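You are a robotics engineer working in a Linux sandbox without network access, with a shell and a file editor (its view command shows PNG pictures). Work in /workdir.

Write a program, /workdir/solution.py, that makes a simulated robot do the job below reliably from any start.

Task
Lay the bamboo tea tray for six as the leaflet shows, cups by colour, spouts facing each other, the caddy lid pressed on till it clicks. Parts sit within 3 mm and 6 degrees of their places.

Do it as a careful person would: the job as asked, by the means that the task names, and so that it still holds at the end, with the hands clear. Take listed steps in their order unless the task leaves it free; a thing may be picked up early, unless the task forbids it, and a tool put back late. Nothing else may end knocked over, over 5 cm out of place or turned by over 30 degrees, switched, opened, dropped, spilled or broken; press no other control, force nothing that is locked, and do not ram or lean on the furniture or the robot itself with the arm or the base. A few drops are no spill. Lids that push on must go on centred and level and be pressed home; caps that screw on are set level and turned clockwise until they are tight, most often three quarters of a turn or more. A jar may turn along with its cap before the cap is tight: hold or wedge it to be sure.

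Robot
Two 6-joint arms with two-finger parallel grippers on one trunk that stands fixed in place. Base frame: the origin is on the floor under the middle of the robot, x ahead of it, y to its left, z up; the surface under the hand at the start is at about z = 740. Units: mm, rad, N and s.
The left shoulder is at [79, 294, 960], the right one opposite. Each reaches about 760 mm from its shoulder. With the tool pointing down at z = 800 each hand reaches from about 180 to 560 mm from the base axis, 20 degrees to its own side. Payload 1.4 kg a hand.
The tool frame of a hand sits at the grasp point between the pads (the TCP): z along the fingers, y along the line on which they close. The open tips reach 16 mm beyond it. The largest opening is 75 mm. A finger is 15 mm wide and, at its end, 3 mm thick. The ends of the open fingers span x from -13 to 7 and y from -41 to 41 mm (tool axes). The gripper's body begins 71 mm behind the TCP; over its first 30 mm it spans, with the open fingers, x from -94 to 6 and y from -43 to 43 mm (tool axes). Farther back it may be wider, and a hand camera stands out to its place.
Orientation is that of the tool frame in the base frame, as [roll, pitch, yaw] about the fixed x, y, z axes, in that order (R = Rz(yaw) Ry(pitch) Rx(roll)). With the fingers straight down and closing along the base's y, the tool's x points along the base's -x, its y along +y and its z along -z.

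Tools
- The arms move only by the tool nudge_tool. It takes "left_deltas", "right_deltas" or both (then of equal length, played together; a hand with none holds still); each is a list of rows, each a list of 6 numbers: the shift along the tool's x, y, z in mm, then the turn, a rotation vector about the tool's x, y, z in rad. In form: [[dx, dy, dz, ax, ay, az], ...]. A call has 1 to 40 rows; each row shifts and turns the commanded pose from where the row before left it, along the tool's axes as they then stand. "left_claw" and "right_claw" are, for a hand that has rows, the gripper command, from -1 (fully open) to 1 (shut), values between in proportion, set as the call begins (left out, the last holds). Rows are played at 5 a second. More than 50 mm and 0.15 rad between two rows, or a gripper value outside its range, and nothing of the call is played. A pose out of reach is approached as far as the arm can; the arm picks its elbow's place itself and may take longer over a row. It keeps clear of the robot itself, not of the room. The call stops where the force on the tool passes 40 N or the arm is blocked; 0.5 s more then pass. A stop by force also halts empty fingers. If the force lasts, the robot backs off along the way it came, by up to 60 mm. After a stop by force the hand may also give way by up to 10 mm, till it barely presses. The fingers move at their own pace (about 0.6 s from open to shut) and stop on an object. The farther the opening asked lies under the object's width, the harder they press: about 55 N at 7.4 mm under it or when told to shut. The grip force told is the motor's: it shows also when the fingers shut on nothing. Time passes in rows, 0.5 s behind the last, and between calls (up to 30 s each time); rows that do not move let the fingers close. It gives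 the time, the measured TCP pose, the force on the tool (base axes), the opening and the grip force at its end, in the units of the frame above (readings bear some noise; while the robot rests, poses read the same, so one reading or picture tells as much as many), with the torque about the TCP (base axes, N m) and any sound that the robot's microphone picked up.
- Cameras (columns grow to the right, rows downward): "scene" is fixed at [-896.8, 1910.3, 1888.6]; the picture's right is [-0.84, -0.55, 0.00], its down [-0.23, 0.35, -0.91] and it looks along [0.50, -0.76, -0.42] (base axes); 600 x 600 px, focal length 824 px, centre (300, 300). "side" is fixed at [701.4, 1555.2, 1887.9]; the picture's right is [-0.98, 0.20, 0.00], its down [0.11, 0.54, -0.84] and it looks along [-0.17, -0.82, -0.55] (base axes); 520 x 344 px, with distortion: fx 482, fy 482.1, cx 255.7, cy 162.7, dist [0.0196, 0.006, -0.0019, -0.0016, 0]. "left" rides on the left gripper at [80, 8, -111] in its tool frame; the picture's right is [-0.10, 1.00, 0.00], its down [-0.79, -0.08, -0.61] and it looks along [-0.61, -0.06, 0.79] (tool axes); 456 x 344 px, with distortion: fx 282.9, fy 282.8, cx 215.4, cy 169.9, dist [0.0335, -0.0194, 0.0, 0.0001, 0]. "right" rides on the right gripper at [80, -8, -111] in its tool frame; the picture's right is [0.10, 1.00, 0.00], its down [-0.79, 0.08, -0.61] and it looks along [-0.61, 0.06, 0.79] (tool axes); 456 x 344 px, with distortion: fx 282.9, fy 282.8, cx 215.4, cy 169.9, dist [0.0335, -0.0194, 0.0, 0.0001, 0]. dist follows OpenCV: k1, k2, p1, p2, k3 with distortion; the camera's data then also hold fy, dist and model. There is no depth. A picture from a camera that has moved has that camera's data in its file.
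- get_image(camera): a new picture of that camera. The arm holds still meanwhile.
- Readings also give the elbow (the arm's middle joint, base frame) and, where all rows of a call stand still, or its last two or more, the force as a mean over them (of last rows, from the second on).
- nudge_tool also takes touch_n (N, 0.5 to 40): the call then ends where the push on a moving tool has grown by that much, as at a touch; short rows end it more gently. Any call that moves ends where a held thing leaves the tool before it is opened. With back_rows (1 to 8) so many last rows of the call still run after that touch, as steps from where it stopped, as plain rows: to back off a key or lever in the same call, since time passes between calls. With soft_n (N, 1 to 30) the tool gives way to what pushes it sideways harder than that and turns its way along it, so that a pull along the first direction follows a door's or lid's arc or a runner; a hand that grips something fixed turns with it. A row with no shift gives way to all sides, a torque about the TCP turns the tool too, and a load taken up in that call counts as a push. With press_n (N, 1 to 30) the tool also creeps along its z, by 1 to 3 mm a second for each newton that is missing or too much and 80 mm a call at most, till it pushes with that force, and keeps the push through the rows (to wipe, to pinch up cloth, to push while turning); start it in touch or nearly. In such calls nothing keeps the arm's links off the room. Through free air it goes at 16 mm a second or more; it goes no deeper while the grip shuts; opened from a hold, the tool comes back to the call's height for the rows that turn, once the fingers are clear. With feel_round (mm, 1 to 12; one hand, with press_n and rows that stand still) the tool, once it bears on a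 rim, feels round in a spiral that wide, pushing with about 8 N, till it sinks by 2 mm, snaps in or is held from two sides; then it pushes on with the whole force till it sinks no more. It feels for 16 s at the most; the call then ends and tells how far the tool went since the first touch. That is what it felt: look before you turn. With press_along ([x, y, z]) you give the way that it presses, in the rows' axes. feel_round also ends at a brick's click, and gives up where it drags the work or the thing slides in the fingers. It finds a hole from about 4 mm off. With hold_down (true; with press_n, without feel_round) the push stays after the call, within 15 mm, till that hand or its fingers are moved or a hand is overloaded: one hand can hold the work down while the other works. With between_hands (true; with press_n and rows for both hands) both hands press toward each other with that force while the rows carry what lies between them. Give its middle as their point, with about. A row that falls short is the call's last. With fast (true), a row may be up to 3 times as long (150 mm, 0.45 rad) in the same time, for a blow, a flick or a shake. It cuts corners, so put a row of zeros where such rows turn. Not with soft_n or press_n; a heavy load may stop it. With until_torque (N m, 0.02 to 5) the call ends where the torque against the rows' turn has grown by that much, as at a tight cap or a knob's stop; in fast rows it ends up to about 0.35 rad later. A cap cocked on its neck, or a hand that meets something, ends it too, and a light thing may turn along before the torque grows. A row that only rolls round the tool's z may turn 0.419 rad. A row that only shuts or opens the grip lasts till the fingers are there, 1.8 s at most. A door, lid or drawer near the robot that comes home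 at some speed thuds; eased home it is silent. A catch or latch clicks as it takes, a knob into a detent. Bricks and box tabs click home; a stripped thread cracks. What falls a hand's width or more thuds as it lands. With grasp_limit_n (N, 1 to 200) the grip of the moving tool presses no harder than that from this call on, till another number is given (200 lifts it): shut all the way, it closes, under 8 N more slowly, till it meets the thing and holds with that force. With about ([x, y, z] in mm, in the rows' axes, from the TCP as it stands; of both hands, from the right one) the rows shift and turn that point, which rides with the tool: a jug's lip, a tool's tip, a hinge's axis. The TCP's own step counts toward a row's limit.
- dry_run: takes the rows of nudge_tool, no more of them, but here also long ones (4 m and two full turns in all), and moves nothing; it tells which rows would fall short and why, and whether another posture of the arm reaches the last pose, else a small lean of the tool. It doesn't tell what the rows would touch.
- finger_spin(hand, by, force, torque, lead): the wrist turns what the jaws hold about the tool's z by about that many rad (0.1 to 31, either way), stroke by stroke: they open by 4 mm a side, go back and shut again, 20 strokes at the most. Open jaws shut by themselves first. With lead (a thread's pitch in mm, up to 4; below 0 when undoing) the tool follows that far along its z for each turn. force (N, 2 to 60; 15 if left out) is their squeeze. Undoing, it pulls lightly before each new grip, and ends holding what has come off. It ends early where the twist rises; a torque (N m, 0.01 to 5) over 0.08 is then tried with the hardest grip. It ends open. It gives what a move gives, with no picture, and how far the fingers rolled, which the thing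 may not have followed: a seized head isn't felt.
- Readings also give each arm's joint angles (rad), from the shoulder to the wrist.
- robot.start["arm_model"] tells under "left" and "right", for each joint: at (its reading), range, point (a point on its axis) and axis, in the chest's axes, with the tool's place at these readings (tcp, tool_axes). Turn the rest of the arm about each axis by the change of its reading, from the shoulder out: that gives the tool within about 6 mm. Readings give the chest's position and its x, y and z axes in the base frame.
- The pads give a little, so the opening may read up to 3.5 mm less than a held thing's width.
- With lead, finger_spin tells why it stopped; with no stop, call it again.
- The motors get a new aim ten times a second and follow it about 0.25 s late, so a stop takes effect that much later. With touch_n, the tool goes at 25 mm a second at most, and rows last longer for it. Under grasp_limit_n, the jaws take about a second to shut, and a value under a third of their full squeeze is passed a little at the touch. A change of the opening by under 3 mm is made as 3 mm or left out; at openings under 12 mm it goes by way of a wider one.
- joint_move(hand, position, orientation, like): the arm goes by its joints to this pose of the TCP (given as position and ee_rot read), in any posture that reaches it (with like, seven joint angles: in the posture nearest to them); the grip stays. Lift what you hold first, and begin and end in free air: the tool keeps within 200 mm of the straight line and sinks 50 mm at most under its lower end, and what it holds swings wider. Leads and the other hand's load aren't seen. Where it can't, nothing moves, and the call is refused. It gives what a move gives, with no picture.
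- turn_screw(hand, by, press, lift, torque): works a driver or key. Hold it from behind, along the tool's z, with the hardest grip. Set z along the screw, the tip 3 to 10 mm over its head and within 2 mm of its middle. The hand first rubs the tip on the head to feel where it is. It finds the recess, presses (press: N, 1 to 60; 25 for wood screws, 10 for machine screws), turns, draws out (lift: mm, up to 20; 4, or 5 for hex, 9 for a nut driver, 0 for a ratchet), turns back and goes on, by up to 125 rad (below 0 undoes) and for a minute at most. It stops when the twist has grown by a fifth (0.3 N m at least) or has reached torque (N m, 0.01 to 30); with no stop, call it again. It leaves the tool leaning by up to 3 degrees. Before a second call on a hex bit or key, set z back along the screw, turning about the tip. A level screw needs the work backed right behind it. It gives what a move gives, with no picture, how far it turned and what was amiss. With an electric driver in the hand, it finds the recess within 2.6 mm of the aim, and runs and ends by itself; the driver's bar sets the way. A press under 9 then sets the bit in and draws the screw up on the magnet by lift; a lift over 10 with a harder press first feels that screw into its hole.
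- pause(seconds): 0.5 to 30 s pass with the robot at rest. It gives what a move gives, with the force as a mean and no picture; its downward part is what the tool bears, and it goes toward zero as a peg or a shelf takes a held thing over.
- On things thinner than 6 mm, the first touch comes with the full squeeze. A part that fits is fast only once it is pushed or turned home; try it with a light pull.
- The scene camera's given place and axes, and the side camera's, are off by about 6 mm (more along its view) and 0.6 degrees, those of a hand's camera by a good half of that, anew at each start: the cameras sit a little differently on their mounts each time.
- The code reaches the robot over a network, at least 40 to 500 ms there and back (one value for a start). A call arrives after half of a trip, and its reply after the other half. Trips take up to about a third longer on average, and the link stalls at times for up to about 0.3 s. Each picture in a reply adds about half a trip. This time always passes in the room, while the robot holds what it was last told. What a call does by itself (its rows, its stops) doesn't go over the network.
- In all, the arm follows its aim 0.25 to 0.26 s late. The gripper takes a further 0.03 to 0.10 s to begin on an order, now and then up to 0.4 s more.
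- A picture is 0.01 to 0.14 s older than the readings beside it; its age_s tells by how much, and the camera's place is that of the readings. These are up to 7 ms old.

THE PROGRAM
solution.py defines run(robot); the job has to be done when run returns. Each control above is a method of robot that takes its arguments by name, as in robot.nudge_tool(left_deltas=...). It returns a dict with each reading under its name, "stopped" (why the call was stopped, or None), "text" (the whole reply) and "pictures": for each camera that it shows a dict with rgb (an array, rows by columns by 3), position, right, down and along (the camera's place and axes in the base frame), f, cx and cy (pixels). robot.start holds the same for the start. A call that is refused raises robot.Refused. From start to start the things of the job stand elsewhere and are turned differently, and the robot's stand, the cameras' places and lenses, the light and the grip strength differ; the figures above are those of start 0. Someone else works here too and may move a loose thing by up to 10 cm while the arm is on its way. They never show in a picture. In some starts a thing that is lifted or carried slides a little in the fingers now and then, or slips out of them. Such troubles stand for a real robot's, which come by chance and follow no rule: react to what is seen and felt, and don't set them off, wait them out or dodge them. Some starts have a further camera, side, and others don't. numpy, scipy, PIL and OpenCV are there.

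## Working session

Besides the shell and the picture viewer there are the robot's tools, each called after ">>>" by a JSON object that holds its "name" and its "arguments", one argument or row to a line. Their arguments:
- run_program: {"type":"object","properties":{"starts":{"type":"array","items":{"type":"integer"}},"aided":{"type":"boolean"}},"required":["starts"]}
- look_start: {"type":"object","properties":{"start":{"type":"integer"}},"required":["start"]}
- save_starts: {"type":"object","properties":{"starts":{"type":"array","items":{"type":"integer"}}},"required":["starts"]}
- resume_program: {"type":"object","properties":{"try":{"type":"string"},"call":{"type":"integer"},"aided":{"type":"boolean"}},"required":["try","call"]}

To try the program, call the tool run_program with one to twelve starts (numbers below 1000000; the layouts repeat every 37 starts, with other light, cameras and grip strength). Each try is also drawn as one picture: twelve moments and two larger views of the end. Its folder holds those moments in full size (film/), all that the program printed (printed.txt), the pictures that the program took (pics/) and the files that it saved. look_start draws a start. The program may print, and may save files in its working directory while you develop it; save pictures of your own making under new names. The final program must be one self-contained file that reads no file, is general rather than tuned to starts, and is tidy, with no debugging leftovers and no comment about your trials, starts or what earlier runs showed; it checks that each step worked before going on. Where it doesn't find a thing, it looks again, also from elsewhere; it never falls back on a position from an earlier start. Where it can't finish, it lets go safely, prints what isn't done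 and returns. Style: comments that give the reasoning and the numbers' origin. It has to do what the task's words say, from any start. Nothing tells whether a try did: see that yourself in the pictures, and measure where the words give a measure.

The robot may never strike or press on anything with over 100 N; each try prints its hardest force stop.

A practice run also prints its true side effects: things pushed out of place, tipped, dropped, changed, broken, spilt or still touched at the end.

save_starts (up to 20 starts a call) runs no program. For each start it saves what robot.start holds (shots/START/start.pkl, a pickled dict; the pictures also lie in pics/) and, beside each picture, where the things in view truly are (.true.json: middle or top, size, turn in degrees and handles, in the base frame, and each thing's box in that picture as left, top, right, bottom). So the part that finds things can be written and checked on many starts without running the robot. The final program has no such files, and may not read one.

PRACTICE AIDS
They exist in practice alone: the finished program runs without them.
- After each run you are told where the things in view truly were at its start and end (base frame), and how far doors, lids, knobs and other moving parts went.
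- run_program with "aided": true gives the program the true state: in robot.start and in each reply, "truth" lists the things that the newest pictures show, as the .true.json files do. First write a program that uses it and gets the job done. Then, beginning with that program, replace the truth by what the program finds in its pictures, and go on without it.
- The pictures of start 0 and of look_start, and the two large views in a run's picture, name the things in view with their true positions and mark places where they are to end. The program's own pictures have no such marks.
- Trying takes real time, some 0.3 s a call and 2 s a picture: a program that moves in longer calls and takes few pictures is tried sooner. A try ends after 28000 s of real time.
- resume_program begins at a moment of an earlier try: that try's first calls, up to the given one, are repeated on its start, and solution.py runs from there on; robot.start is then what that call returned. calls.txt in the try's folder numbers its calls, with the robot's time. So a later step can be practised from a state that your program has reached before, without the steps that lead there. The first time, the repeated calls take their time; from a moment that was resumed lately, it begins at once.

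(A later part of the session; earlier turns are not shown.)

View /workdir/v/a.png

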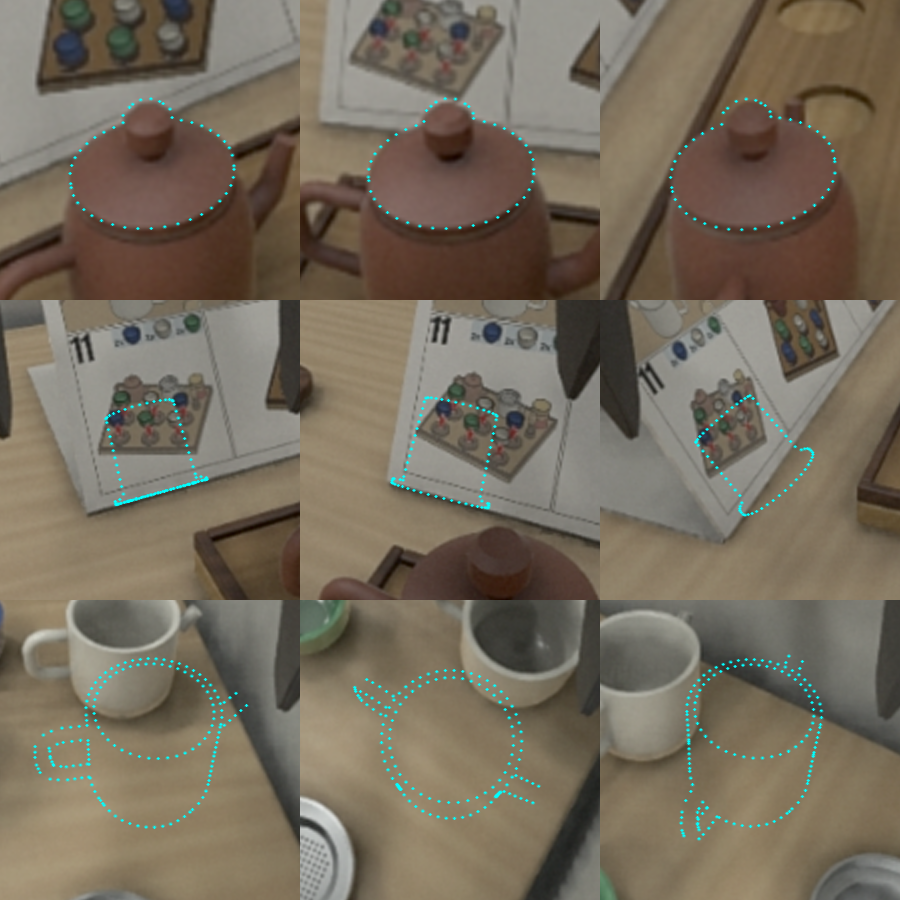

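```bash
cd /workdir; ls; wc -l src/*.py
```

```text
__pycache__
a18.py
base.py
build.sh
bundle.py
c0.pkl
c1.py
c2.py
c3.py
c4.py
c5.py
c6.py
cal.pkl
d1.pkl
d2.pkl
d3.pkl
d4.pkl
d5.pkl
d6.pkl
d7.pkl
devdrv.py
dv.py
e1.py
e2.py
e3.py
e4.py
e5.py
e6.py
e7.py
e8.py
e9.py
ev.py
ex16.py
ex18.py
found.pkl
found0.pkl
found1.pkl
h2.py
h2_0.pkl
h2_1.pkl
h3.py
hs.py
kin.py
lf.py
lib.py
mksnap.py
mont.py
o0.txt
o1.txt
old_35.py
ortho.py
pics
rep.py
runs
shapes.pkl
shapes0.py
shots
sm.sh
smoke.py
snap.py
solution.py
src
src_ctx3
src_ctx4
src_ctx5
src_ctx6
start0
t1.py
t2.py
t3.py
t4.py
t5.py
tr.py
u1.py
u10.py
u11.py
u12.py
u13.py
u14.py
u2.py
u3.py
u4.py
u5.py
u6.py
u7.py
u8.py
u9.py
v
w1.py
w10.py
w11.py
w12.py
w13.py
w14.py
w15.py
w16.py
w17.py
w2.py
w3.py
w4.py
w5.py
w6.py
w7.py
w8.py
w9.py
x0.pkl
x1.py
x2.py
x3.py
x4.py
x5.py
x6.py
x7.py
x8.py
x9.py
y1.py
y2.py
y3.py
y4.py
z1.py
z2.py
z3.py
z4.py
z5.py
z6.py
z7.py
   118 src/10_geometry.py
   266 src/20_arm.py
   230 src/30_shapes.py
    66 src/35_parts.py
   241 src/40_seeing.py
   114 src/50_calibrating.py
   259 src/55_finding.py
   124 src/60_room.py
   219 src/65_planning.py
   272 src/70_watching.py
   256 src/80_handling.py
   192 src/90_job.py
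  2357 total
```

```bash
cd /workdir; cp -r src src_ctx8; cat src/10_geometry.py src/20_arm.py
```

```text
import contextlib
import functools
import itertools
import math
from collections import namedtuple

import cv2
import numpy as np

# ---------------------------------------------------------------------------
# Geometry. Poses are 4x4 matrices in the base frame; units are mm and rad.
# ---------------------------------------------------------------------------

TABLE = 740.0
UP = np.array([0.0, 0.0, 1.0])


def rot(vector):
    return cv2.Rodrigues(np.asarray(vector, float))[0]


def turn_of(matrix):
    """Rotation vector of a rotation matrix (exact for small turns too)."""
    sine = 0.5 * np.array([matrix[2, 1] - matrix[1, 2], matrix[0, 2] - matrix[2, 0],
                           matrix[1, 0] - matrix[0, 1]])
    size = np.linalg.norm(sine)
    angle = math.atan2(size, 0.5 * (np.trace(matrix) - 1))
    if angle > 3.0:
        return cv2.Rodrigues(np.ascontiguousarray(matrix))[0].ravel()
    return sine * (angle / size if size > 1e-12 else 1.0)


def rpy(roll, pitch, yaw):
    return rot([0, 0, yaw]) @ rot([0, pitch, 0]) @ rot([roll, 0, 0])


def pose(place=(0, 0, 0), axes=None):
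    result = np.eye(4)
    result[:3, 3] = place
    if axes is not None:
        result[:3, :3] = axes
    return result


def upright(place, yaw=0.0):
    return pose(place, rot([0, 0, yaw]))


def inverse(a):
    return pose(-a[:3, 3] @ a[:3, :3], a[:3, :3].T)


def apply(a, points):
    return np.asarray(points, float) @ a[:3, :3].T + a[:3, 3]


def shifted(a, shift):
    return pose(a[:3, 3] + shift, a[:3, :3])


def about(point, turn):
    """A turn about a point."""
    return pose(point, rot(turn)) @ pose(-np.asarray(point))


def blend(a, b, share):
    turn = turn_of(a[:3, :3].T @ b[:3, :3])
    return pose(a[:3, 3] + share * (b[:3, 3] - a[:3, 3]), a[:3, :3] @ rot(share * turn))


def yaw_of(a):
    return math.atan2(a[1, 0], a[0, 0])


def lean_of(a):
    return math.acos(max(-1.0, min(1.0, a[2, 2])))


def wrap(angle):
    return (angle + math.pi) % (2 * math.pi) - math.pi


def flat_distance(a, b):
    return math.hypot(a[0, 3] - b[0, 3], a[1, 3] - b[1, 3])


def tool_pose(place, heading, tilt):
    """Fingers down, the camera looking along `heading`, tips tilted forward by `tilt`."""
    return pose(place, rpy(0, -tilt, heading) @ np.diag([-1.0, 1.0, -1.0]))


def heading_of(tool):
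    return math.atan2(-tool[0, 1], tool[1, 1])


def tilt_of(tool):
    heading = heading_of(tool)
    return math.atan2(tool[0, 2] * math.cos(heading) + tool[1, 2] * math.sin(heading), -tool[2, 2])


def circle(count):
    angles = np.arange(count) * 2 * math.pi / count
    return np.stack([np.cos(angles), np.sin(angles), 0 * angles], 1)


class Unknown:
    """A vector that is estimated from pictures, with its prior mean and spread."""

    def __init__(self, spread):
        self.spread = np.array(spread, float)
        self.value = np.zeros(len(spread))
        self.mean = np.zeros(len(spread))


class Trouble(Exception):
    """A step did not go as planned; the caller looks again and retries."""


# ---------------------------------------------------------------------------
# The arms. Joint vectors are (azimuth, shoulder, elbow, pitch, side, roll).
# ---------------------------------------------------------------------------

# Link lengths, from robot.start["arm_model"].
SHOULDER_OUT, UPPER_ARM, FOREARM, WRIST_LINK, FOREARM_KINK = 20.0, 264.0, 252.2, 74.0, 0.24
WRIST_IN_TOOL = np.array([-44.0, 0.0, -166.3])
# The joints' ranges, less a margin for their zero errors and for friction.
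JOINT_LOW = np.array([-2.0, -1.0, 0.58, -1.40, -1.30, -1.90])
JOINT_HIGH = np.array([2.0, 1.9, 2.90, 1.44, 1.30, 1.90])
# The azimuth has this much play to either side of its reading (seen in pictures).
BACKLASH = 0.0028
# How far a joint's command leads before friction lets it move, measured with
# slow steps to and fro. The shoulder's share grows with the load on it.
FRICTION = np.array([0.0030 + BACKLASH, 0.0155, 0.0080, 0.0065, 0.0065, 0.0065])
TURNING = 0.001  # a joint's lead changes sides while its goal turns back by twice this
# After this long a way in one direction a joint trails its command evenly; it then ends within 0.6 mm.
RUN_UP = np.array([0.009, 0.015, 0.009, 0.008, 0, 0])
# N mm for a radian between command and joint, from the force read while pressing on something firm.
STIFFNESS = np.array([80, 80, 80, 10, 10, 10]) * 1000.0
# What the readings leave out, as means and spreads over calibrations of both arms:
# six zero errors, the sag of shoulder, elbow and wrist, the base's shift and lean.
ERROR_MEAN = np.array([0, 0.008, -0.003, 0.016, 0.004, 0, 0.004, 0.035, 0.011, -0.008, -2.2, 0, -2.6, 0, -0.0145])
ERROR_SPREAD = [0.003, 0.007, 0.003, 0.035, 0.025, 0.045, 0.004, 0.018, 0.003, 0.003, 1, 1.5, 1.5, 0.003, 0.006]
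OPENING = 75.0
ORIGIN = np.zeros(3)


class Arm:
    """One arm: its kinematics, their calibration, and moves that allow for friction."""

    def __init__(self, robot, name):
        self.robot, self.name = robot, name
        self.sign = 1 if name == "left" else -1
        self.base = np.array([60.0, 300.0 * self.sign, 960.0])
        # The camera's place in the tool frame, as the robot reports it.
        self.told_mount = pose([80.4, 7.9 * self.sign, -110.75 - 0.85 * self.sign],
                               rpy(-0.6587, 0, math.pi / 2 + 0.0976 * self.sign))
        self.mount_error = Unknown([3.0, 2.5, 3.5, 0.004, 0.004, 0.004])
        self.joint_error = Unknown(ERROR_SPREAD)
        self.local_error = np.zeros(9)  # what the latest picture added to these: six joint errors and a shift
        self.park = tool_pose([270, 370 * self.sign, 960], 0, 0.1)  # out of the other arm's way, clear of the wall
        self.holds = None
        self.table_colour = None  # as this hand's camera renders it
        self.heard = ""
        self.take_reading(robot.start, None)
        self.start_afresh()

    def forward(self, q):
        azimuth, shoulder, elbow, pitch, side, roll = q
        upper = math.pi / 2 - shoulder
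        fore = upper - elbow + FOREARM_KINK
        tilt = math.pi - shoulder - elbow - pitch
        out = (SHOULDER_OUT + UPPER_ARM * math.cos(upper) + FOREARM * math.cos(fore)
               + WRIST_LINK * math.sin(tilt))
        up = UPPER_ARM * math.sin(upper) + FOREARM * math.sin(fore) - WRIST_LINK * math.cos(tilt)
        axes = (rot([0, 0, azimuth]) @ rot([0, -tilt, 0]) @ rot([side, 0, 0])
                @ rot([0, 0, -roll])) * [-1, 1, -1]
        wrist = self.base + [out * math.cos(azimuth), out * math.sin(azimuth), up]
        return pose(wrist - axes @ WRIST_IN_TOOL, axes)

    def joints(self, tool):
        """Inverse kinematics; beyond the reach the elbow comes out straight."""
        x, y, z = tool[:3, 3] + tool[:3, :3] @ WRIST_IN_TOOL - self.base
        azimuth = math.atan2(y, x)
        cos, sin = math.cos(azimuth), math.sin(azimuth)
        (bx, by, bz), (fx, fy, fz) = tool[:3, 0], tool[:3, 2]
        side = math.asin(max(-1.0, min(1.0, fy * cos - fx * sin)))
        tilt = math.atan2(fx * cos + fy * sin, -fz)
        out = math.hypot(x, y) - WRIST_LINK * math.sin(tilt) - SHOULDER_OUT
        up = z + WRIST_LINK * math.cos(tilt)
        bend = math.acos(max(-1.0, min(1.0, (out * out + up * up - UPPER_ARM ** 2 - FOREARM ** 2)
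                                       / (2 * UPPER_ARM * FOREARM))))
        shoulder = math.pi / 2 - math.atan2(up, out) - math.atan2(
            FOREARM * math.sin(bend), UPPER_ARM + FOREARM * math.cos(bend))
        elbow = bend + FOREARM_KINK
        ahead = -(bx * cos + by * sin) * math.cos(tilt) - bz * math.sin(tilt)
        roll = math.atan2((by * cos - bx * sin) / max(math.cos(side), 1e-6), ahead)
        return np.array([azimuth, shoulder, elbow, math.pi - tilt - shoulder - elbow, side, roll])

    def reaches(self, tool, margin=0.0):
        q = self.joints(inverse(self.footing()) @ tool)
        return bool(np.all(q > JOINT_LOW + margin) and np.all(q < JOINT_HIGH - margin))

    def error_at(self, q):
        """True joint angles minus read ones: zero errors, and sag in step with the weight's lever."""
        error = ERROR_MEAN + self.joint_error.value
        fore = math.sin(q[1] + q[2] - FOREARM_KINK)
        hand = math.sin(q[1] + q[2] + q[3])
        loads = [math.sin(q[1]) + 0.6 * fore + 0.2 * hand - 1.0, fore + 0.3 * hand - 1.0,
                 hand - 0.3, math.sin(q[4])]
        return error[:6] + np.concatenate([[-0.3 * error[4]], error[6:10] * loads, [0]])

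    def footing(self):
        """The error of the arm's base. The wrist's zero errors hardly move the tips of
        a hand in its usual posture: each comes with a shift that makes up for it."""
        error = ERROR_MEAN + self.joint_error.value
        lean = rot([error[13], error[14], 0])
        shift = error[10:13] + [229 * error[3], -43 * error[4] - 25 * error[5], 0]
        return pose(self.base + shift - lean @ self.base, lean)

    def mount(self):
        error = self.mount_error.value
        return pose(self.told_mount[:3, 3] + error[:3], rot(error[3:]) @ self.told_mount[:3, :3])

    def tool_at(self, q, local_error=None):
        error = self.local_error if local_error is None else local_error
        return shifted(self.footing() @ self.forward(q + self.error_at(q) + error[:6]), error[6:])

    def tool(self):
        """Where the tool truly is, as far as is known."""
        return self.tool_at(self.q)

    def reading_for(self, tool):
        true = self.joints(inverse(self.footing()) @ shifted(tool, -self.local_error[6:])) - self.local_error[:6]
        return true - self.error_at(true - self.error_at(true))

    def take_reading(self, reply, came_from):
        """Note a reply; within its play the azimuth stays toward where it `came_from`."""
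        self.q = self.joints(pose(reply[self.name + "_position"], rpy(*reply[self.name + "_ee_rot"])))
        if came_from is not None:
            self.q[0] += np.clip(came_from - self.q[0], -BACKLASH, BACKLASH)
        self.width = reply[self.name + "_width"]
        self.force = np.array(reply[self.name + "_wrist_force"])

    def start_afresh(self):
        """The robot's commanded pose can't be read; at the start and after a stop it lies near the arm."""
        self.goal = self.trail = self.q  # the readings that the command is to bring about, and a little behind them
        self.command = self.forward(self.q)

    def lead(self, goal):
        """How far each joint's command has to lead this goal, toward the side to which it last turned."""
        self.trail = np.clip(self.trail, goal - TURNING, goal + TURNING)
        load = [1, 0.6 + 0.7 * math.sin(max(goal[1], 0.0)), 1, 1, 1, 1]
        return FRICTION * load * (goal - self.trail) / TURNING

    def play(self, commands, **options):
        """Send commanded joint vectors as rows; False if the robot stopped early."""
        rows, azimuth = [], self.q[0]
        for command in commands:
            # Drawn along on a longer leash than the true one, this ends on the side the joint came from.
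            azimuth = np.clip(azimuth, command[0] - 0.012, command[0] + 0.012)
            start, goal = self.command, self.forward(command)
            step = inverse(start) @ goal
            parts = 1 + int(max(np.linalg.norm(step[:3, 3]) / 49, np.linalg.norm(turn_of(step[:3, :3])) / 0.147))
            for between in [blend(start, goal, (i + 1) / parts) for i in range(parts - 1)] + [goal]:
                step, self.command = inverse(self.command) @ between, between
                rows.append([*step[:3, 3].tolist(), *turn_of(step[:3, :3]).tolist()])
        return all(self.send(rows[first:first + 40], azimuth, **options) for first in range(0, len(rows), 40))

    def send(self, rows, came_from, claw=None, **options):
        if claw is not None:
            options[self.name + "_claw"] = claw
        try:
            reply = self.robot.nudge_tool(**{self.name + "_deltas": rows}, **options)
        except self.robot.Refused:
            self.start_afresh()
            return False
        self.take_reading(reply, came_from)
        self.heard = reply["text"]
        completed = not reply["stopped"] and "out of reach" not in reply["text"]
        if not completed:
            self.start_afresh()
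        return completed

    def follow(self, goals, **options):
        """Move through these joint readings, one row each; False if the robot stopped early."""
        self.goal = goals[-1]
        return self.play([goal + self.lead(goal) for goal in goals], **options)

    def learn(self, point, turning):
        """After a free move, put what the arm has missed its goal by down to the command.

        Of a small miss only half is taken, as joints that stick and slip scatter by about a millimetre."""
        reached, meant = self.forward(self.q), self.forward(self.goal)
        miss, turn = apply(reached, point) - apply(meant, point), turn_of(meant[:3, :3].T @ reached[:3, :3])
        if turning and np.linalg.norm(turn) > 0.015:  # less is within the wrist's friction
            self.command = self.command @ about(point, 0.7 * turn)
        self.command = shifted(self.command, (1 - 1.5 / max(np.linalg.norm(miss), 3)) * miss)

    def steer(self, goals, **options):
        """Follow these goals through free air."""
        completed = self.follow(goals, **options)
        if completed:
            self.learn(self.foot(), turning=True)
        return completed

    def foot(self):
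        """The middle of the held part's underside in the tool frame, or else the TCP."""
        return self.holds.pose(np.eye(4))[:3, 3] if self.holds else ORIGIN

    def aim(self):
        """Where the tool is meant to be."""
        return self.tool_at(self.goal)

    def line(self, start, goal, pace):
        """Joint readings for a straight move, at most `pace` mm a row and easing off at the end."""
        turn = np.linalg.norm(turn_of(start[:3, :3].T @ goal[:3, :3]))
        length = max(np.linalg.norm(goal[:3, 3] - start[:3, 3]), 320 * turn)
        return [self.reading_for(blend(start, goal, share)) for share in paced(length, pace)]

    def glide(self, goal, pace=40.0, **options):
        return self.steer(self.line(self.aim(), goal, pace), **options)

    def bringing(self, point, place):
        """The readings that bring a point of the tool frame to a place, with side and roll left as they are.

        Joints that rest add no scatter of their own, so this is the way to make fine moves."""
        ways = np.array([[1, 0, 0, 0, 0, 0], [0, 1, 0, -1, 0, 0], [0, 0, 1, -1, 0, 0]])
        q = self.goal
        for _ in range(4):
            here, *moved = [apply(self.tool_at(q + 1e-4 * way), point) for way in (0, *ways)]
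            step = np.linalg.solve((moved - here).T / 1e-4, place - here)
            q = np.clip(q + step @ ways, JOINT_LOW - 0.1, JOINT_HIGH + 0.05)
        if np.linalg.norm(apply(self.tool_at(q), point) - place) > 1:
            raise Trouble("a place is out of the " + self.name + " arm's reach")
        return q

    def hop(self, point, place):
        """Bring a point of the tool frame down to a place from about 10 mm above it.

        Joints that would hardly turn on that way stick where they happen to be. Taken back by
        a run-up first, they come in from the same side each time and follow small corrections."""
        goal = self.bringing(point, place)
        way = goal - self.bringing(point, place + 10 * UP)
        start = goal - np.where(way > 0.001, 1, -1) * np.maximum(np.abs(way), RUN_UP)
        distance = np.linalg.norm(apply(self.tool_at(start), point) - apply(self.aim(), point))
        goals = [self.goal + share * (start - self.goal) for share in paced(distance, 14) + [1]]
        self.trail = np.concatenate([self.trail[:4], goal[4:]])  # side and roll rest best without a lead
        completed = self.follow(goals + [start + share * (goal - start) for share in (0.25, 0.5, 0.7, 0.85, 0.95, 1)])
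        if completed:
            self.learn(point, turning=False)
        return completed

    def step(self, point, rise):
        """Move a point of the tool frame straight up or down by a few mm, where it may be in touch."""
        goal = self.bringing(point, apply(self.aim(), point) + rise * UP)
        return self.follow([self.goal + share * (goal - self.goal) for share in paced(abs(rise), 1.5 + abs(rise) / 5)])

    def push(self, point, force):
        """Press straight down with a point of the tool frame that already touches.

        Each joint's command leads by its share of the load over its stiffness. A command
        that only went down would push sideways too, as the wrist is far the softest."""
        heights = np.array([apply(self.forward(self.goal + 1e-4 * way), point)[2] for way in (0, *np.eye(6))])
        command = self.goal - force * (heights[1:] - heights[0]) / 1e-4 / STIFFNESS
        return self.play([command, command])

    def grip(self, width, **options):
        """Set the fingers' opening with the arm's command at rest."""
        self.send([[0.0] * 6], self.q[0], claw_for(width), **options)


def paced(length, pace):
    """Shares of a way at the end of each row; a short last row lets the soft joints come to rest without overshoot."""
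    rows = 1 + int(length / pace)
    shares = [(row + 1) / rows for row in range(rows)]
    if length / rows > 8:
        shares.insert(-1, 1 - 0.2 / rows)
    return shares


def claw_for(width):
    return float(np.clip(1 - 2 * width / OPENING, -1, 1))
```

```bash
cd /workdir; cat src/30_shapes.py src/35_parts.py
```

```text
# ---------------------------------------------------------------------------
# Shapes. Each tells which of its edges an eye can see (points and directions,
# in its own frame) and which points it hides from that eye.
# ---------------------------------------------------------------------------

def strokes(corners, spacing):
    """Points and directions along a polyline."""
    points, directions = [], []
    for a, b in zip(corners, corners[1:]):
        length = np.linalg.norm(b - a)
        count = max(1, round(length / spacing))
        points.append(a + (np.arange(count)[:, None] + 0.5) / count * (b - a))
        directions.append(np.tile((b - a) / length, (count, 1)))
    return np.vstack(points), np.vstack(directions)


class Turned:
    """A body of revolution, with tubes for a spout or a handle.

    The profile lists (radius, height) from the middle of the bottom, up the
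    outside and down the inside. `marks` are its corners that show as lines
    even against the body itself. A tube lists (x, height, radius)."""

    signed = False

    def __init__(self, profile, marks=(), tubes=()):
        self.profile, self.marks = np.array(profile, float), list(marks)
        self.tubes = [np.array(tube, float) for tube in tubes]
        step = np.diff(self.profile, axis=0)
        self.normals = step[:, ::-1] * [1, -1] / np.linalg.norm(step, axis=1)[:, None]
        self.radius, self.height = self.profile.max(0)
        self.extent = max([self.radius] + [(abs(t[:, 0]) + t[:, 2]).max() for t in self.tubes])
        self.middle = UP * self.height / 2
        self.ball = math.hypot(self.extent, self.height / 2)
        beads = [strokes(tube, 4.0)[0] for tube in self.tubes]
        self.beads = np.vstack(beads) if beads else np.zeros((0, 3))
        # For keeping clear: rings (x, radius, height) that make up the top, the underside and the whole outside.
        r, z = self.profile.T
        wider = r[:, None] < r
        self.tops = np.array([(0, r[i], z[i]) for i in range(len(r)) if not (wider[i] & (z >= z[i] - 1)).any()]
                             + [(x, radius, height + radius) for x, height, radius in self.beads[::2]])
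        self.undersides = np.array([(0, r[i], z[i]) for i in range(len(r)) if not (wider[i] & (z <= z[i])).any()]
                                   + [(x, radius, height - radius) for x, height, radius in self.beads[::2]])
        outside = self.profile[1:z.argmax() + 1]
        self.rings = np.array([(0, *ring) for ring in np.vstack([outside, strokes(outside, 12.0)[0]])]
                              + [(x, radius, height) for x, height, radius in self.beads[::2]])

    @functools.cache
    def plain(self):
        """The body without its tubes."""
        return Turned(self.profile, self.marks)

    def columns(self, there):
        """Upright cylinders (x, y, top, radius) round the body in this pose."""
        lean = lean_of(there)
        x, radius, height = (self.tops if lean < 0.15 else self.rings).T
        middles = apply(there, np.column_stack([x, 0 * x, height]))
        return np.column_stack([middles + np.outer(radius * math.sin(lean), UP), radius])

    def balls(self, there):
        """Spheres (x, y, z, radius) whose lowest points lie on the body's underside in this pose."""
        lean = lean_of(there)
        x, radius, height = (self.undersides if lean < 0.15 else self.rings).T
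        middles = apply(there, np.column_stack([x, 0 * x, height]))
        return np.column_stack([middles + np.outer(radius * (1 - math.sin(lean)), UP), radius])

    def lowest(self, there):
        balls = self.balls(there)
        return (balls[:, 2] - balls[:, 3]).min()

    def crossings(self, points, eye):
        """Where the lines from points (0) to the eye (1) cross the body; nan where they don't."""
        way = eye - points
        r0, z0 = self.profile[:-1].T
        dr, dz = np.diff(self.profile, axis=0).T
        dz = np.where(np.abs(dz) < 0.02, 0.02, dz)  # a flat face is taken as a very blunt cone
        there = r0 + (points[:, 2:] - z0) * dr / dz
        growth = way[:, 2:] * dr / dz
        a = (way[:, :2] ** 2).sum(1)[:, None] - growth ** 2
        b = (way[:, :2] * points[:, :2]).sum(1)[:, None] - there * growth
        c = (points[:, :2] ** 2).sum(1)[:, None] - there ** 2
        with np.errstate(invalid="ignore", divide="ignore"):
            root = np.sqrt(b * b - a * c)
            roots = np.stack([(root - b) / a, (-root - b) / a])
            share = (points[:, 2:] + roots * way[:, 2:] - z0) / dz
            return np.hstack(np.where((share >= 0) & (share <= 1), roots, np.nan))

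    def hides(self, points, eye):
        hidden = (np.abs(self.crossings(points, eye) - 0.5) < 0.5).any(1)
        if self.tubes:
            way = eye - points
            way /= np.linalg.norm(way, axis=1)[:, None]
            to_bead = self.beads[:, [0, 0, 1]] * [1, 0, 1] - points[:, None]
            along = np.maximum((to_bead * way[:, None]).sum(2), 0)
            hidden |= ((to_bead ** 2).sum(2) - along ** 2 < (0.9 * self.beads[:, 2]) ** 2).any(1)
        return hidden

    def edges(self, eye, spacing):
        (r, z), (nr, nz) = self.profile.T, self.normals.T
        out, bearing = max(math.hypot(eye[0], eye[1]), 1e-6), math.atan2(eye[1], eye[0])
        lift = nz * (eye[2] - z[:-1]) - nr * r[:-1]  # a face is seen where nr * out * cos + lift > 0
        points, directions, outward, marked = [], [], [], []
        for i in range(1, len(r) - 1):
            ring = circle(max(10, int(2 * math.pi * r[i] / spacing)))
            seen = np.outer(ring[:, :2] @ eye[:2], nr[i - 1:i + 1]) + lift[i - 1:i + 1] > 0
            ring = ring[seen.any(1) if i in self.marks else seen[:, 0] != seen[:, 1]]
            normal = self.normals[i - 1] + self.normals[i]
            normal /= np.linalg.norm(normal)
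            points.append(ring * r[i] + UP * z[i])
            directions.append(ring[:, [1, 0, 2]] * [-1, 1, 0])
            outward.append(ring * normal[0] + UP * normal[1])
            marked += [i in self.marks] * len(ring)
        for i in np.flatnonzero(np.abs(lift) < np.abs(nr) * out):
            half = math.acos(-lift[i] / (nr[i] * out))
            for angle in (bearing - half, bearing + half):
                spoke = np.array([math.cos(angle), math.sin(angle), 0])
                line, along = strokes(self.profile[i:i + 2] @ [spoke, UP], spacing)
                points.append(line)
                directions.append(along)
                outward.append(np.tile(spoke * nr[i] + UP * nz[i], (len(line), 1)))
                marked += [False] * len(line)
        for tube in self.tubes:
            line, along = strokes(tube, spacing)
            middle, along = line[:, [0, 0, 1]] * [1, 0, 1], along[:, [0, 0, 1]] * [1, 0, 1]
            across = np.cross(along, eye - middle)
            across /= np.linalg.norm(across, axis=1)[:, None]
            for side in (across, -across):
                points.append(middle + side * line[:, 2:])
                directions.append(along)
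                outward.append(side)
                marked += [False] * len(line)
        points, directions = np.vstack(points), np.vstack(directions)
        clear = points + 0.15 * np.vstack(outward)
        keep = ~self.hides(clear, eye) & (np.array(marked) | np.isnan(self.crossings(clear, eye)).all(1))
        return points[keep], directions[keep]


class Tray:
    """The tray; x runs to the leaflet's right and y to its far side.

    Its edges are signed: the brighter side lies to the left of their direction."""

    signed = True
    HALF = np.array([150.0, 138.0])
    RIM_WIDTH, RIM, DECK, FLOOR, SKIRT = 6.1, 24.9, 22.0, 16.2, 17.7
    # (x, y, radius) of the recesses: pot, pitcher, caddy, then the stands' middle and near row.
    RECESSES = np.array([(-84, 82, 22.45), (30, 82, 19.45), (115, 102, 22.45),
                         (-92, -15, 18.45), (0, -15, 18.45), (92, -15, 18.45),
                         (-92, -97, 18.45), (0, -97, 18.45), (92, -97, 18.45)])
    HOLDER = (118.0, 44.0)
    middle, ball = UP * 12, 205.0

    def hides(self, points, eye):
        share = (self.RIM - points[:, 2:]) / (eye[2] - points[:, 2:])
        through = (points + share * (eye - points))[:, :2]
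        return (points[:, 2] < self.FLOOR - 4) & (np.abs(through) < self.HALF).all(1)

    def edges(self, eye, spacing):
        pieces = []
        for normal in circle(4).round():
            along = np.cross(normal, UP)
            half, length = np.abs(normal[:2]) @ self.HALF, np.abs(along[:2]) @ self.HALF - 12
            # Of the dark rim's two walls the one turned to the eye shows its lower end.
            outer = normal * half + UP * (self.SKIRT if eye @ normal > half else self.RIM)
            inner = normal * (half - self.RIM_WIDTH) + UP * (
                self.DECK if eye @ normal < half - self.RIM_WIDTH else self.RIM)
            pieces.append(strokes([outer - length * along, outer + length * along], 2 * spacing))
            pieces.append(strokes([inner + length * along, inner - length * along], 2 * spacing))
        for x, y, radius in self.RECESSES:
            ring = circle(max(12, int(2 * math.pi * radius / spacing)))
            view = eye - [x, y, self.DECK]
            facing = ring @ view / np.linalg.norm(view)
            # The far wall is a dark crescent; the floor is brighter than the deck.
            for part, height, way in ((ring[facing < -0.3], self.DECK, 1), (ring[facing < -0.3], self.FLOOR, -1),
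                                      (ring[facing > 0.05], self.DECK, -1)):
                pieces.append((part * radius + [x, y, height], way * np.cross(part, UP)))
        return np.vstack([p for p, _ in pieces]), np.vstack([d for _, d in pieces])


class Fingers:
    """The black fingers as the hand's camera sees them, measured in its pictures.

    Rows are (x, y, z) in the tool frame, y counted from a finger's inner face."""

    signed = True
    BACK = np.array([(5.91, 2.87, 14), (5.81, 4.16, 7), (6.02, 5.3, 0), (5.07, 6.88, -6),
                     (7.78, 8.66, -20), (6.05, 17.08, -35), (6.71, 20.06, -44), (6, 24, -59)])
    FRONT = np.array([(-10.44, 0, 10), (-17.73, 0, 2), (-23.41, 0, -7), (-35.64, 1.19, -18),
                      (-45.68, 1.73, -30), (-60.46, 3.51, -42), (-94, 0, -58)])
    TIP = np.array([(5, 0, 16.6), (5, 2.4, 16.6)])

    def __init__(self, width):
        self.width = width

    def placed(self, points, side):
        return (points + [0, self.width / 2, 0]) * [1, side, 1]

    def edges(self, eye, spacing):
        pieces = []
        for side in (1, -1):
            pieces.append(strokes(self.placed(self.BACK[:-1], side)[::side], 4.0))
            pieces.append(strokes(self.placed(self.TIP, side)[::side], 1.0))
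            if self.width > 30:
                pieces.append(strokes(self.placed(self.FRONT[:-1], side)[::-side], 4.0))
        return np.vstack([p for p, _ in pieces]), np.vstack([d for _, d in pieces])

    def balls(self):
        """Spheres (x, y, z, radius) that cover both fingers."""
        balls = []
        for z in (15, 10, 3, -6, -17, -30, -44, -58):
            thickness = np.interp(-z, -self.BACK[:, 2], self.BACK[:, 1])
            front, radius = np.interp(-z, [-16, *-self.FRONT[:, 2]], [-5, *self.FRONT[:, 0]]), thickness / 2
            count = 2 + int((6 - front) / max(8, thickness))
            for share in np.linspace(0, 1, count):
                size = max(1.5, radius * (1 - 0.6 * share))  # the fingers thin out toward their front edge
                balls += [(6 - size + share * (front - 6 + 2 * size), side * (self.width / 2 + size), z, size)
                          for side in (1, -1)]
        # Each finger is mounted on a plate as long as the gripper's body.
        balls += [(x, side * (self.width / 2 + 15), -64, 12) for x in range(-84, 0, 16) for side in (1, -1)]
        return np.array(balls)

    def slabs(self):
        """Convex slices that together fill both fingers."""
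        levels = [np.vstack([self.TIP, (-4, 0, 15)])]
        for x, y, z in self.BACK[1:]:
            front = np.interp(-z, -self.FRONT[:, 2], self.FRONT[:, 0])
            levels.append(np.array([(x, y, z), (x, 0, z), (front, 0, z)]))
        return [self.placed(np.vstack(pair), side) for pair in zip(levels, levels[1:]) for side in (1, -1)]


# ---------------------------------------------------------------------------
# The tea set. Its sizes were fitted to its edges in close pictures from all sides.
# ---------------------------------------------------------------------------

TEAPOT = Turned([(0, 0), (20.2, 0), (20.4, 5), (24.6, 9.2), (28.8, 17.1), (29.4, 28), (29.8, 40.9), (28.6, 52.8),
                 (25, 61.9), (20.7, 61.3), (21, 54), (25, 35), (20, 10), (0, 8)], marks=[9],
                tubes=[[(-28.1, 49.7, 3.5), (-44.6, 52.4, 3.5), (-51.1, 49.5, 3.5), (-54, 42.9, 3.4),
                        (-53.8, 32.1, 3.3), (-49.7, 26, 3.4), (-44.1, 24, 3.4), (-29.1, 21.5, 3.4)],
                       [(30, 28.8, 6), (42.9, 38.1, 5), (49.8, 55.3, 3.5)]])
INFUSER = Turned([(0, 0), (18.7, 0), (19.5, 42), (24.4, 42.6), (24.5, 44.3), (18.5, 44.3), (18, 1), (0, 1)],
                 marks=[4, 5])
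TEAPOT_LID = Turned([(0, 0), (15.8, 0), (15.9, 7.4), (24.9, 7.4), (24.9, 9.8), (17.1, 14), (4.5, 17.1), (4.5, 20.1),
                     (7.4, 22.1), (7.3, 28.1), (5, 30.7), (0, 31.1)])
PITCHER = Turned([(0, 0), (17.5, 0), (17.5, 6.1), (24.7, 9.8), (26.8, 16.3), (26.8, 38), (27.1, 58), (24, 58),
                  (24, 18), (0, 10)], marks=[7],
                 tubes=[[(-25, 48.8, 2.7), (-38.8, 49.9, 2.8), (-45.4, 46.6, 2.8), (-46.1, 35.9, 3.1),
                         (-44.6, 27.2, 3.1), (-38.2, 23.1, 2.7), (-26, 22.2, 2.7)],
                        [(25.9, 40.1, 3.9), (38.8, 55.4, 3.2)]])
STRAINER = Turned([(0, 0), (15.9, 0), (20.8, 4), (22.7, 9), (28.1, 9), (28.4, 18.3), (27.4, 18.3), (27.4, 10.1),
                   (21.5, 10.1), (19.5, 4.1), (15, 1.1), (0, 1)], marks=[5])
CADDY = Turned([(0, 0), (21, 0), (21.8, 33.5), (21.7, 45.7), (21.7, 54), (19.2, 54), (19.1, 63.8), (18.4, 63.8),
                (18.4, 2), (0, 2)], marks=[2, 3, 7])
CADDY_LID = Turned([(0, 0), (22.7, 0), (23, 13.1), (20.9, 14.5), (0, 14.5)])
BRUSH = Turned([(0, 0), (7.7, 0), (7.7, 42.7), (8.1, 43), (8.1, 49.4), (7.6, 49.7), (10.6, 70.8), (7.7, 80.6),
                (3.4, 84.4), (0, 85.9)], marks=[3, 4])
BRUSH_STAND = Turned([(0, 0), (23.8, 0), (23.8, 4.3), (13.7, 4.3), (13.8, 21.2), (9.7, 21.2), (9.7, 5), (0, 5)])
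HOLDER = Turned([(0, 0), (12.45, 0), (12.45, 15.3), (8.55, 15.3), (8.55, 0.5), (0, 0.5)], marks=[3])
STAND = Turned([(0, 0), (17, 0), (17, 7), (28, 7.2), (28, 15.15), (27.3, 16), (15.6, 16), (13.9, 14.6), (13.9, 11.2),
                (0, 11.2)], marks=[4, 7, 8])
CUP = Turned([(0, 0), (11.6, 0), (12.4, 7.4), (17.8, 11.2), (22.5, 14), (23.5, 32.1), (25, 35.6), (23.4, 36.9),
              (22.3, 36), (21, 16), (14, 11), (0, 10)])

# Colours against the table's, as logarithms: red over green, blue over green, brightness.
# Means and spreads over pictures in different light.
COLOURS = {
    "table": ((0.0, 0.0, -0.05), (0.025, 0.04, 0.3)),
    "bamboo": ((0.08, -0.15, -0.1), (0.035, 0.07, 0.3)),
    "walnut": ((0.08, 0.06, -0.75), (0.05, 0.065, 0.25)),
    "clay": ((0.26, 0.04, -0.6), (0.07, 0.06, 0.45)),
    "grey": ((-0.14, 0.18, -0.2), (0.03, 0.05, 0.45)),
    "green": ((-0.43, -0.02, -0.5), (0.12, 0.08, 0.35)),
    "blue": ((-0.32, 0.55, -0.66), (0.14, 0.15, 0.35)),
    "red": ((0.72, 0.0, -0.9), (0.17, 0.1, 0.4)),
    "gold": ((0.08, -0.53, -0.35), (0.07, 0.13, 0.35)),
}

# discs: level cuts (height, radius) through the part that show its colour from any side.
# tips, width: how high above its foot the fingertips go, and how wide it is in the grip.
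Kind = namedtuple("Kind", "shape colour count discs tips width")
KINDS = {
    "teapot": Kind(TEAPOT, "clay", 1, [(12, 26), (58, 25)], 28, 59.5),
    "infuser": Kind(INFUSER, "grey", 1, [(44, 24)], 38, 49),
    "teapot lid": Kind(TEAPOT_LID, "clay", 1, [(11, 25)], 19.5, 14.5),
    "pitcher": Kind(PITCHER, "grey", 1, [(12, 25), (57, 25)], 38, 54),
    "strainer": Kind(STRAINER, "grey", 1, [(15, 28)], 9.5, 56.5),
    "caddy": Kind(CADDY, "red", 1, [(2, 21), (63, 19)], 36, 43.5),
    "caddy lid": Kind(CADDY_LID, "gold", 1, [(8, 22)], 3.5, 45.5),
    "brush": Kind(BRUSH, "walnut", 1, [(21, 9)], 34, 18),
    "brush stand": Kind(BRUSH_STAND, "walnut", 1, [(4, 23)], 8, 27.5),
    "stand": Kind(STAND, "walnut", 6, [(13, 28)], 7.3, 56),
    "green cup": Kind(CUP, "green", 2, [(14, 21), (35, 24)], 24, 50),
    "white cup": Kind(CUP, "grey", 2, [(14, 21), (35, 24)], 24, 50),
    "blue cup": Kind(CUP, "blue", 2, [(14, 21), (35, 24)], 24, 50),
}
```

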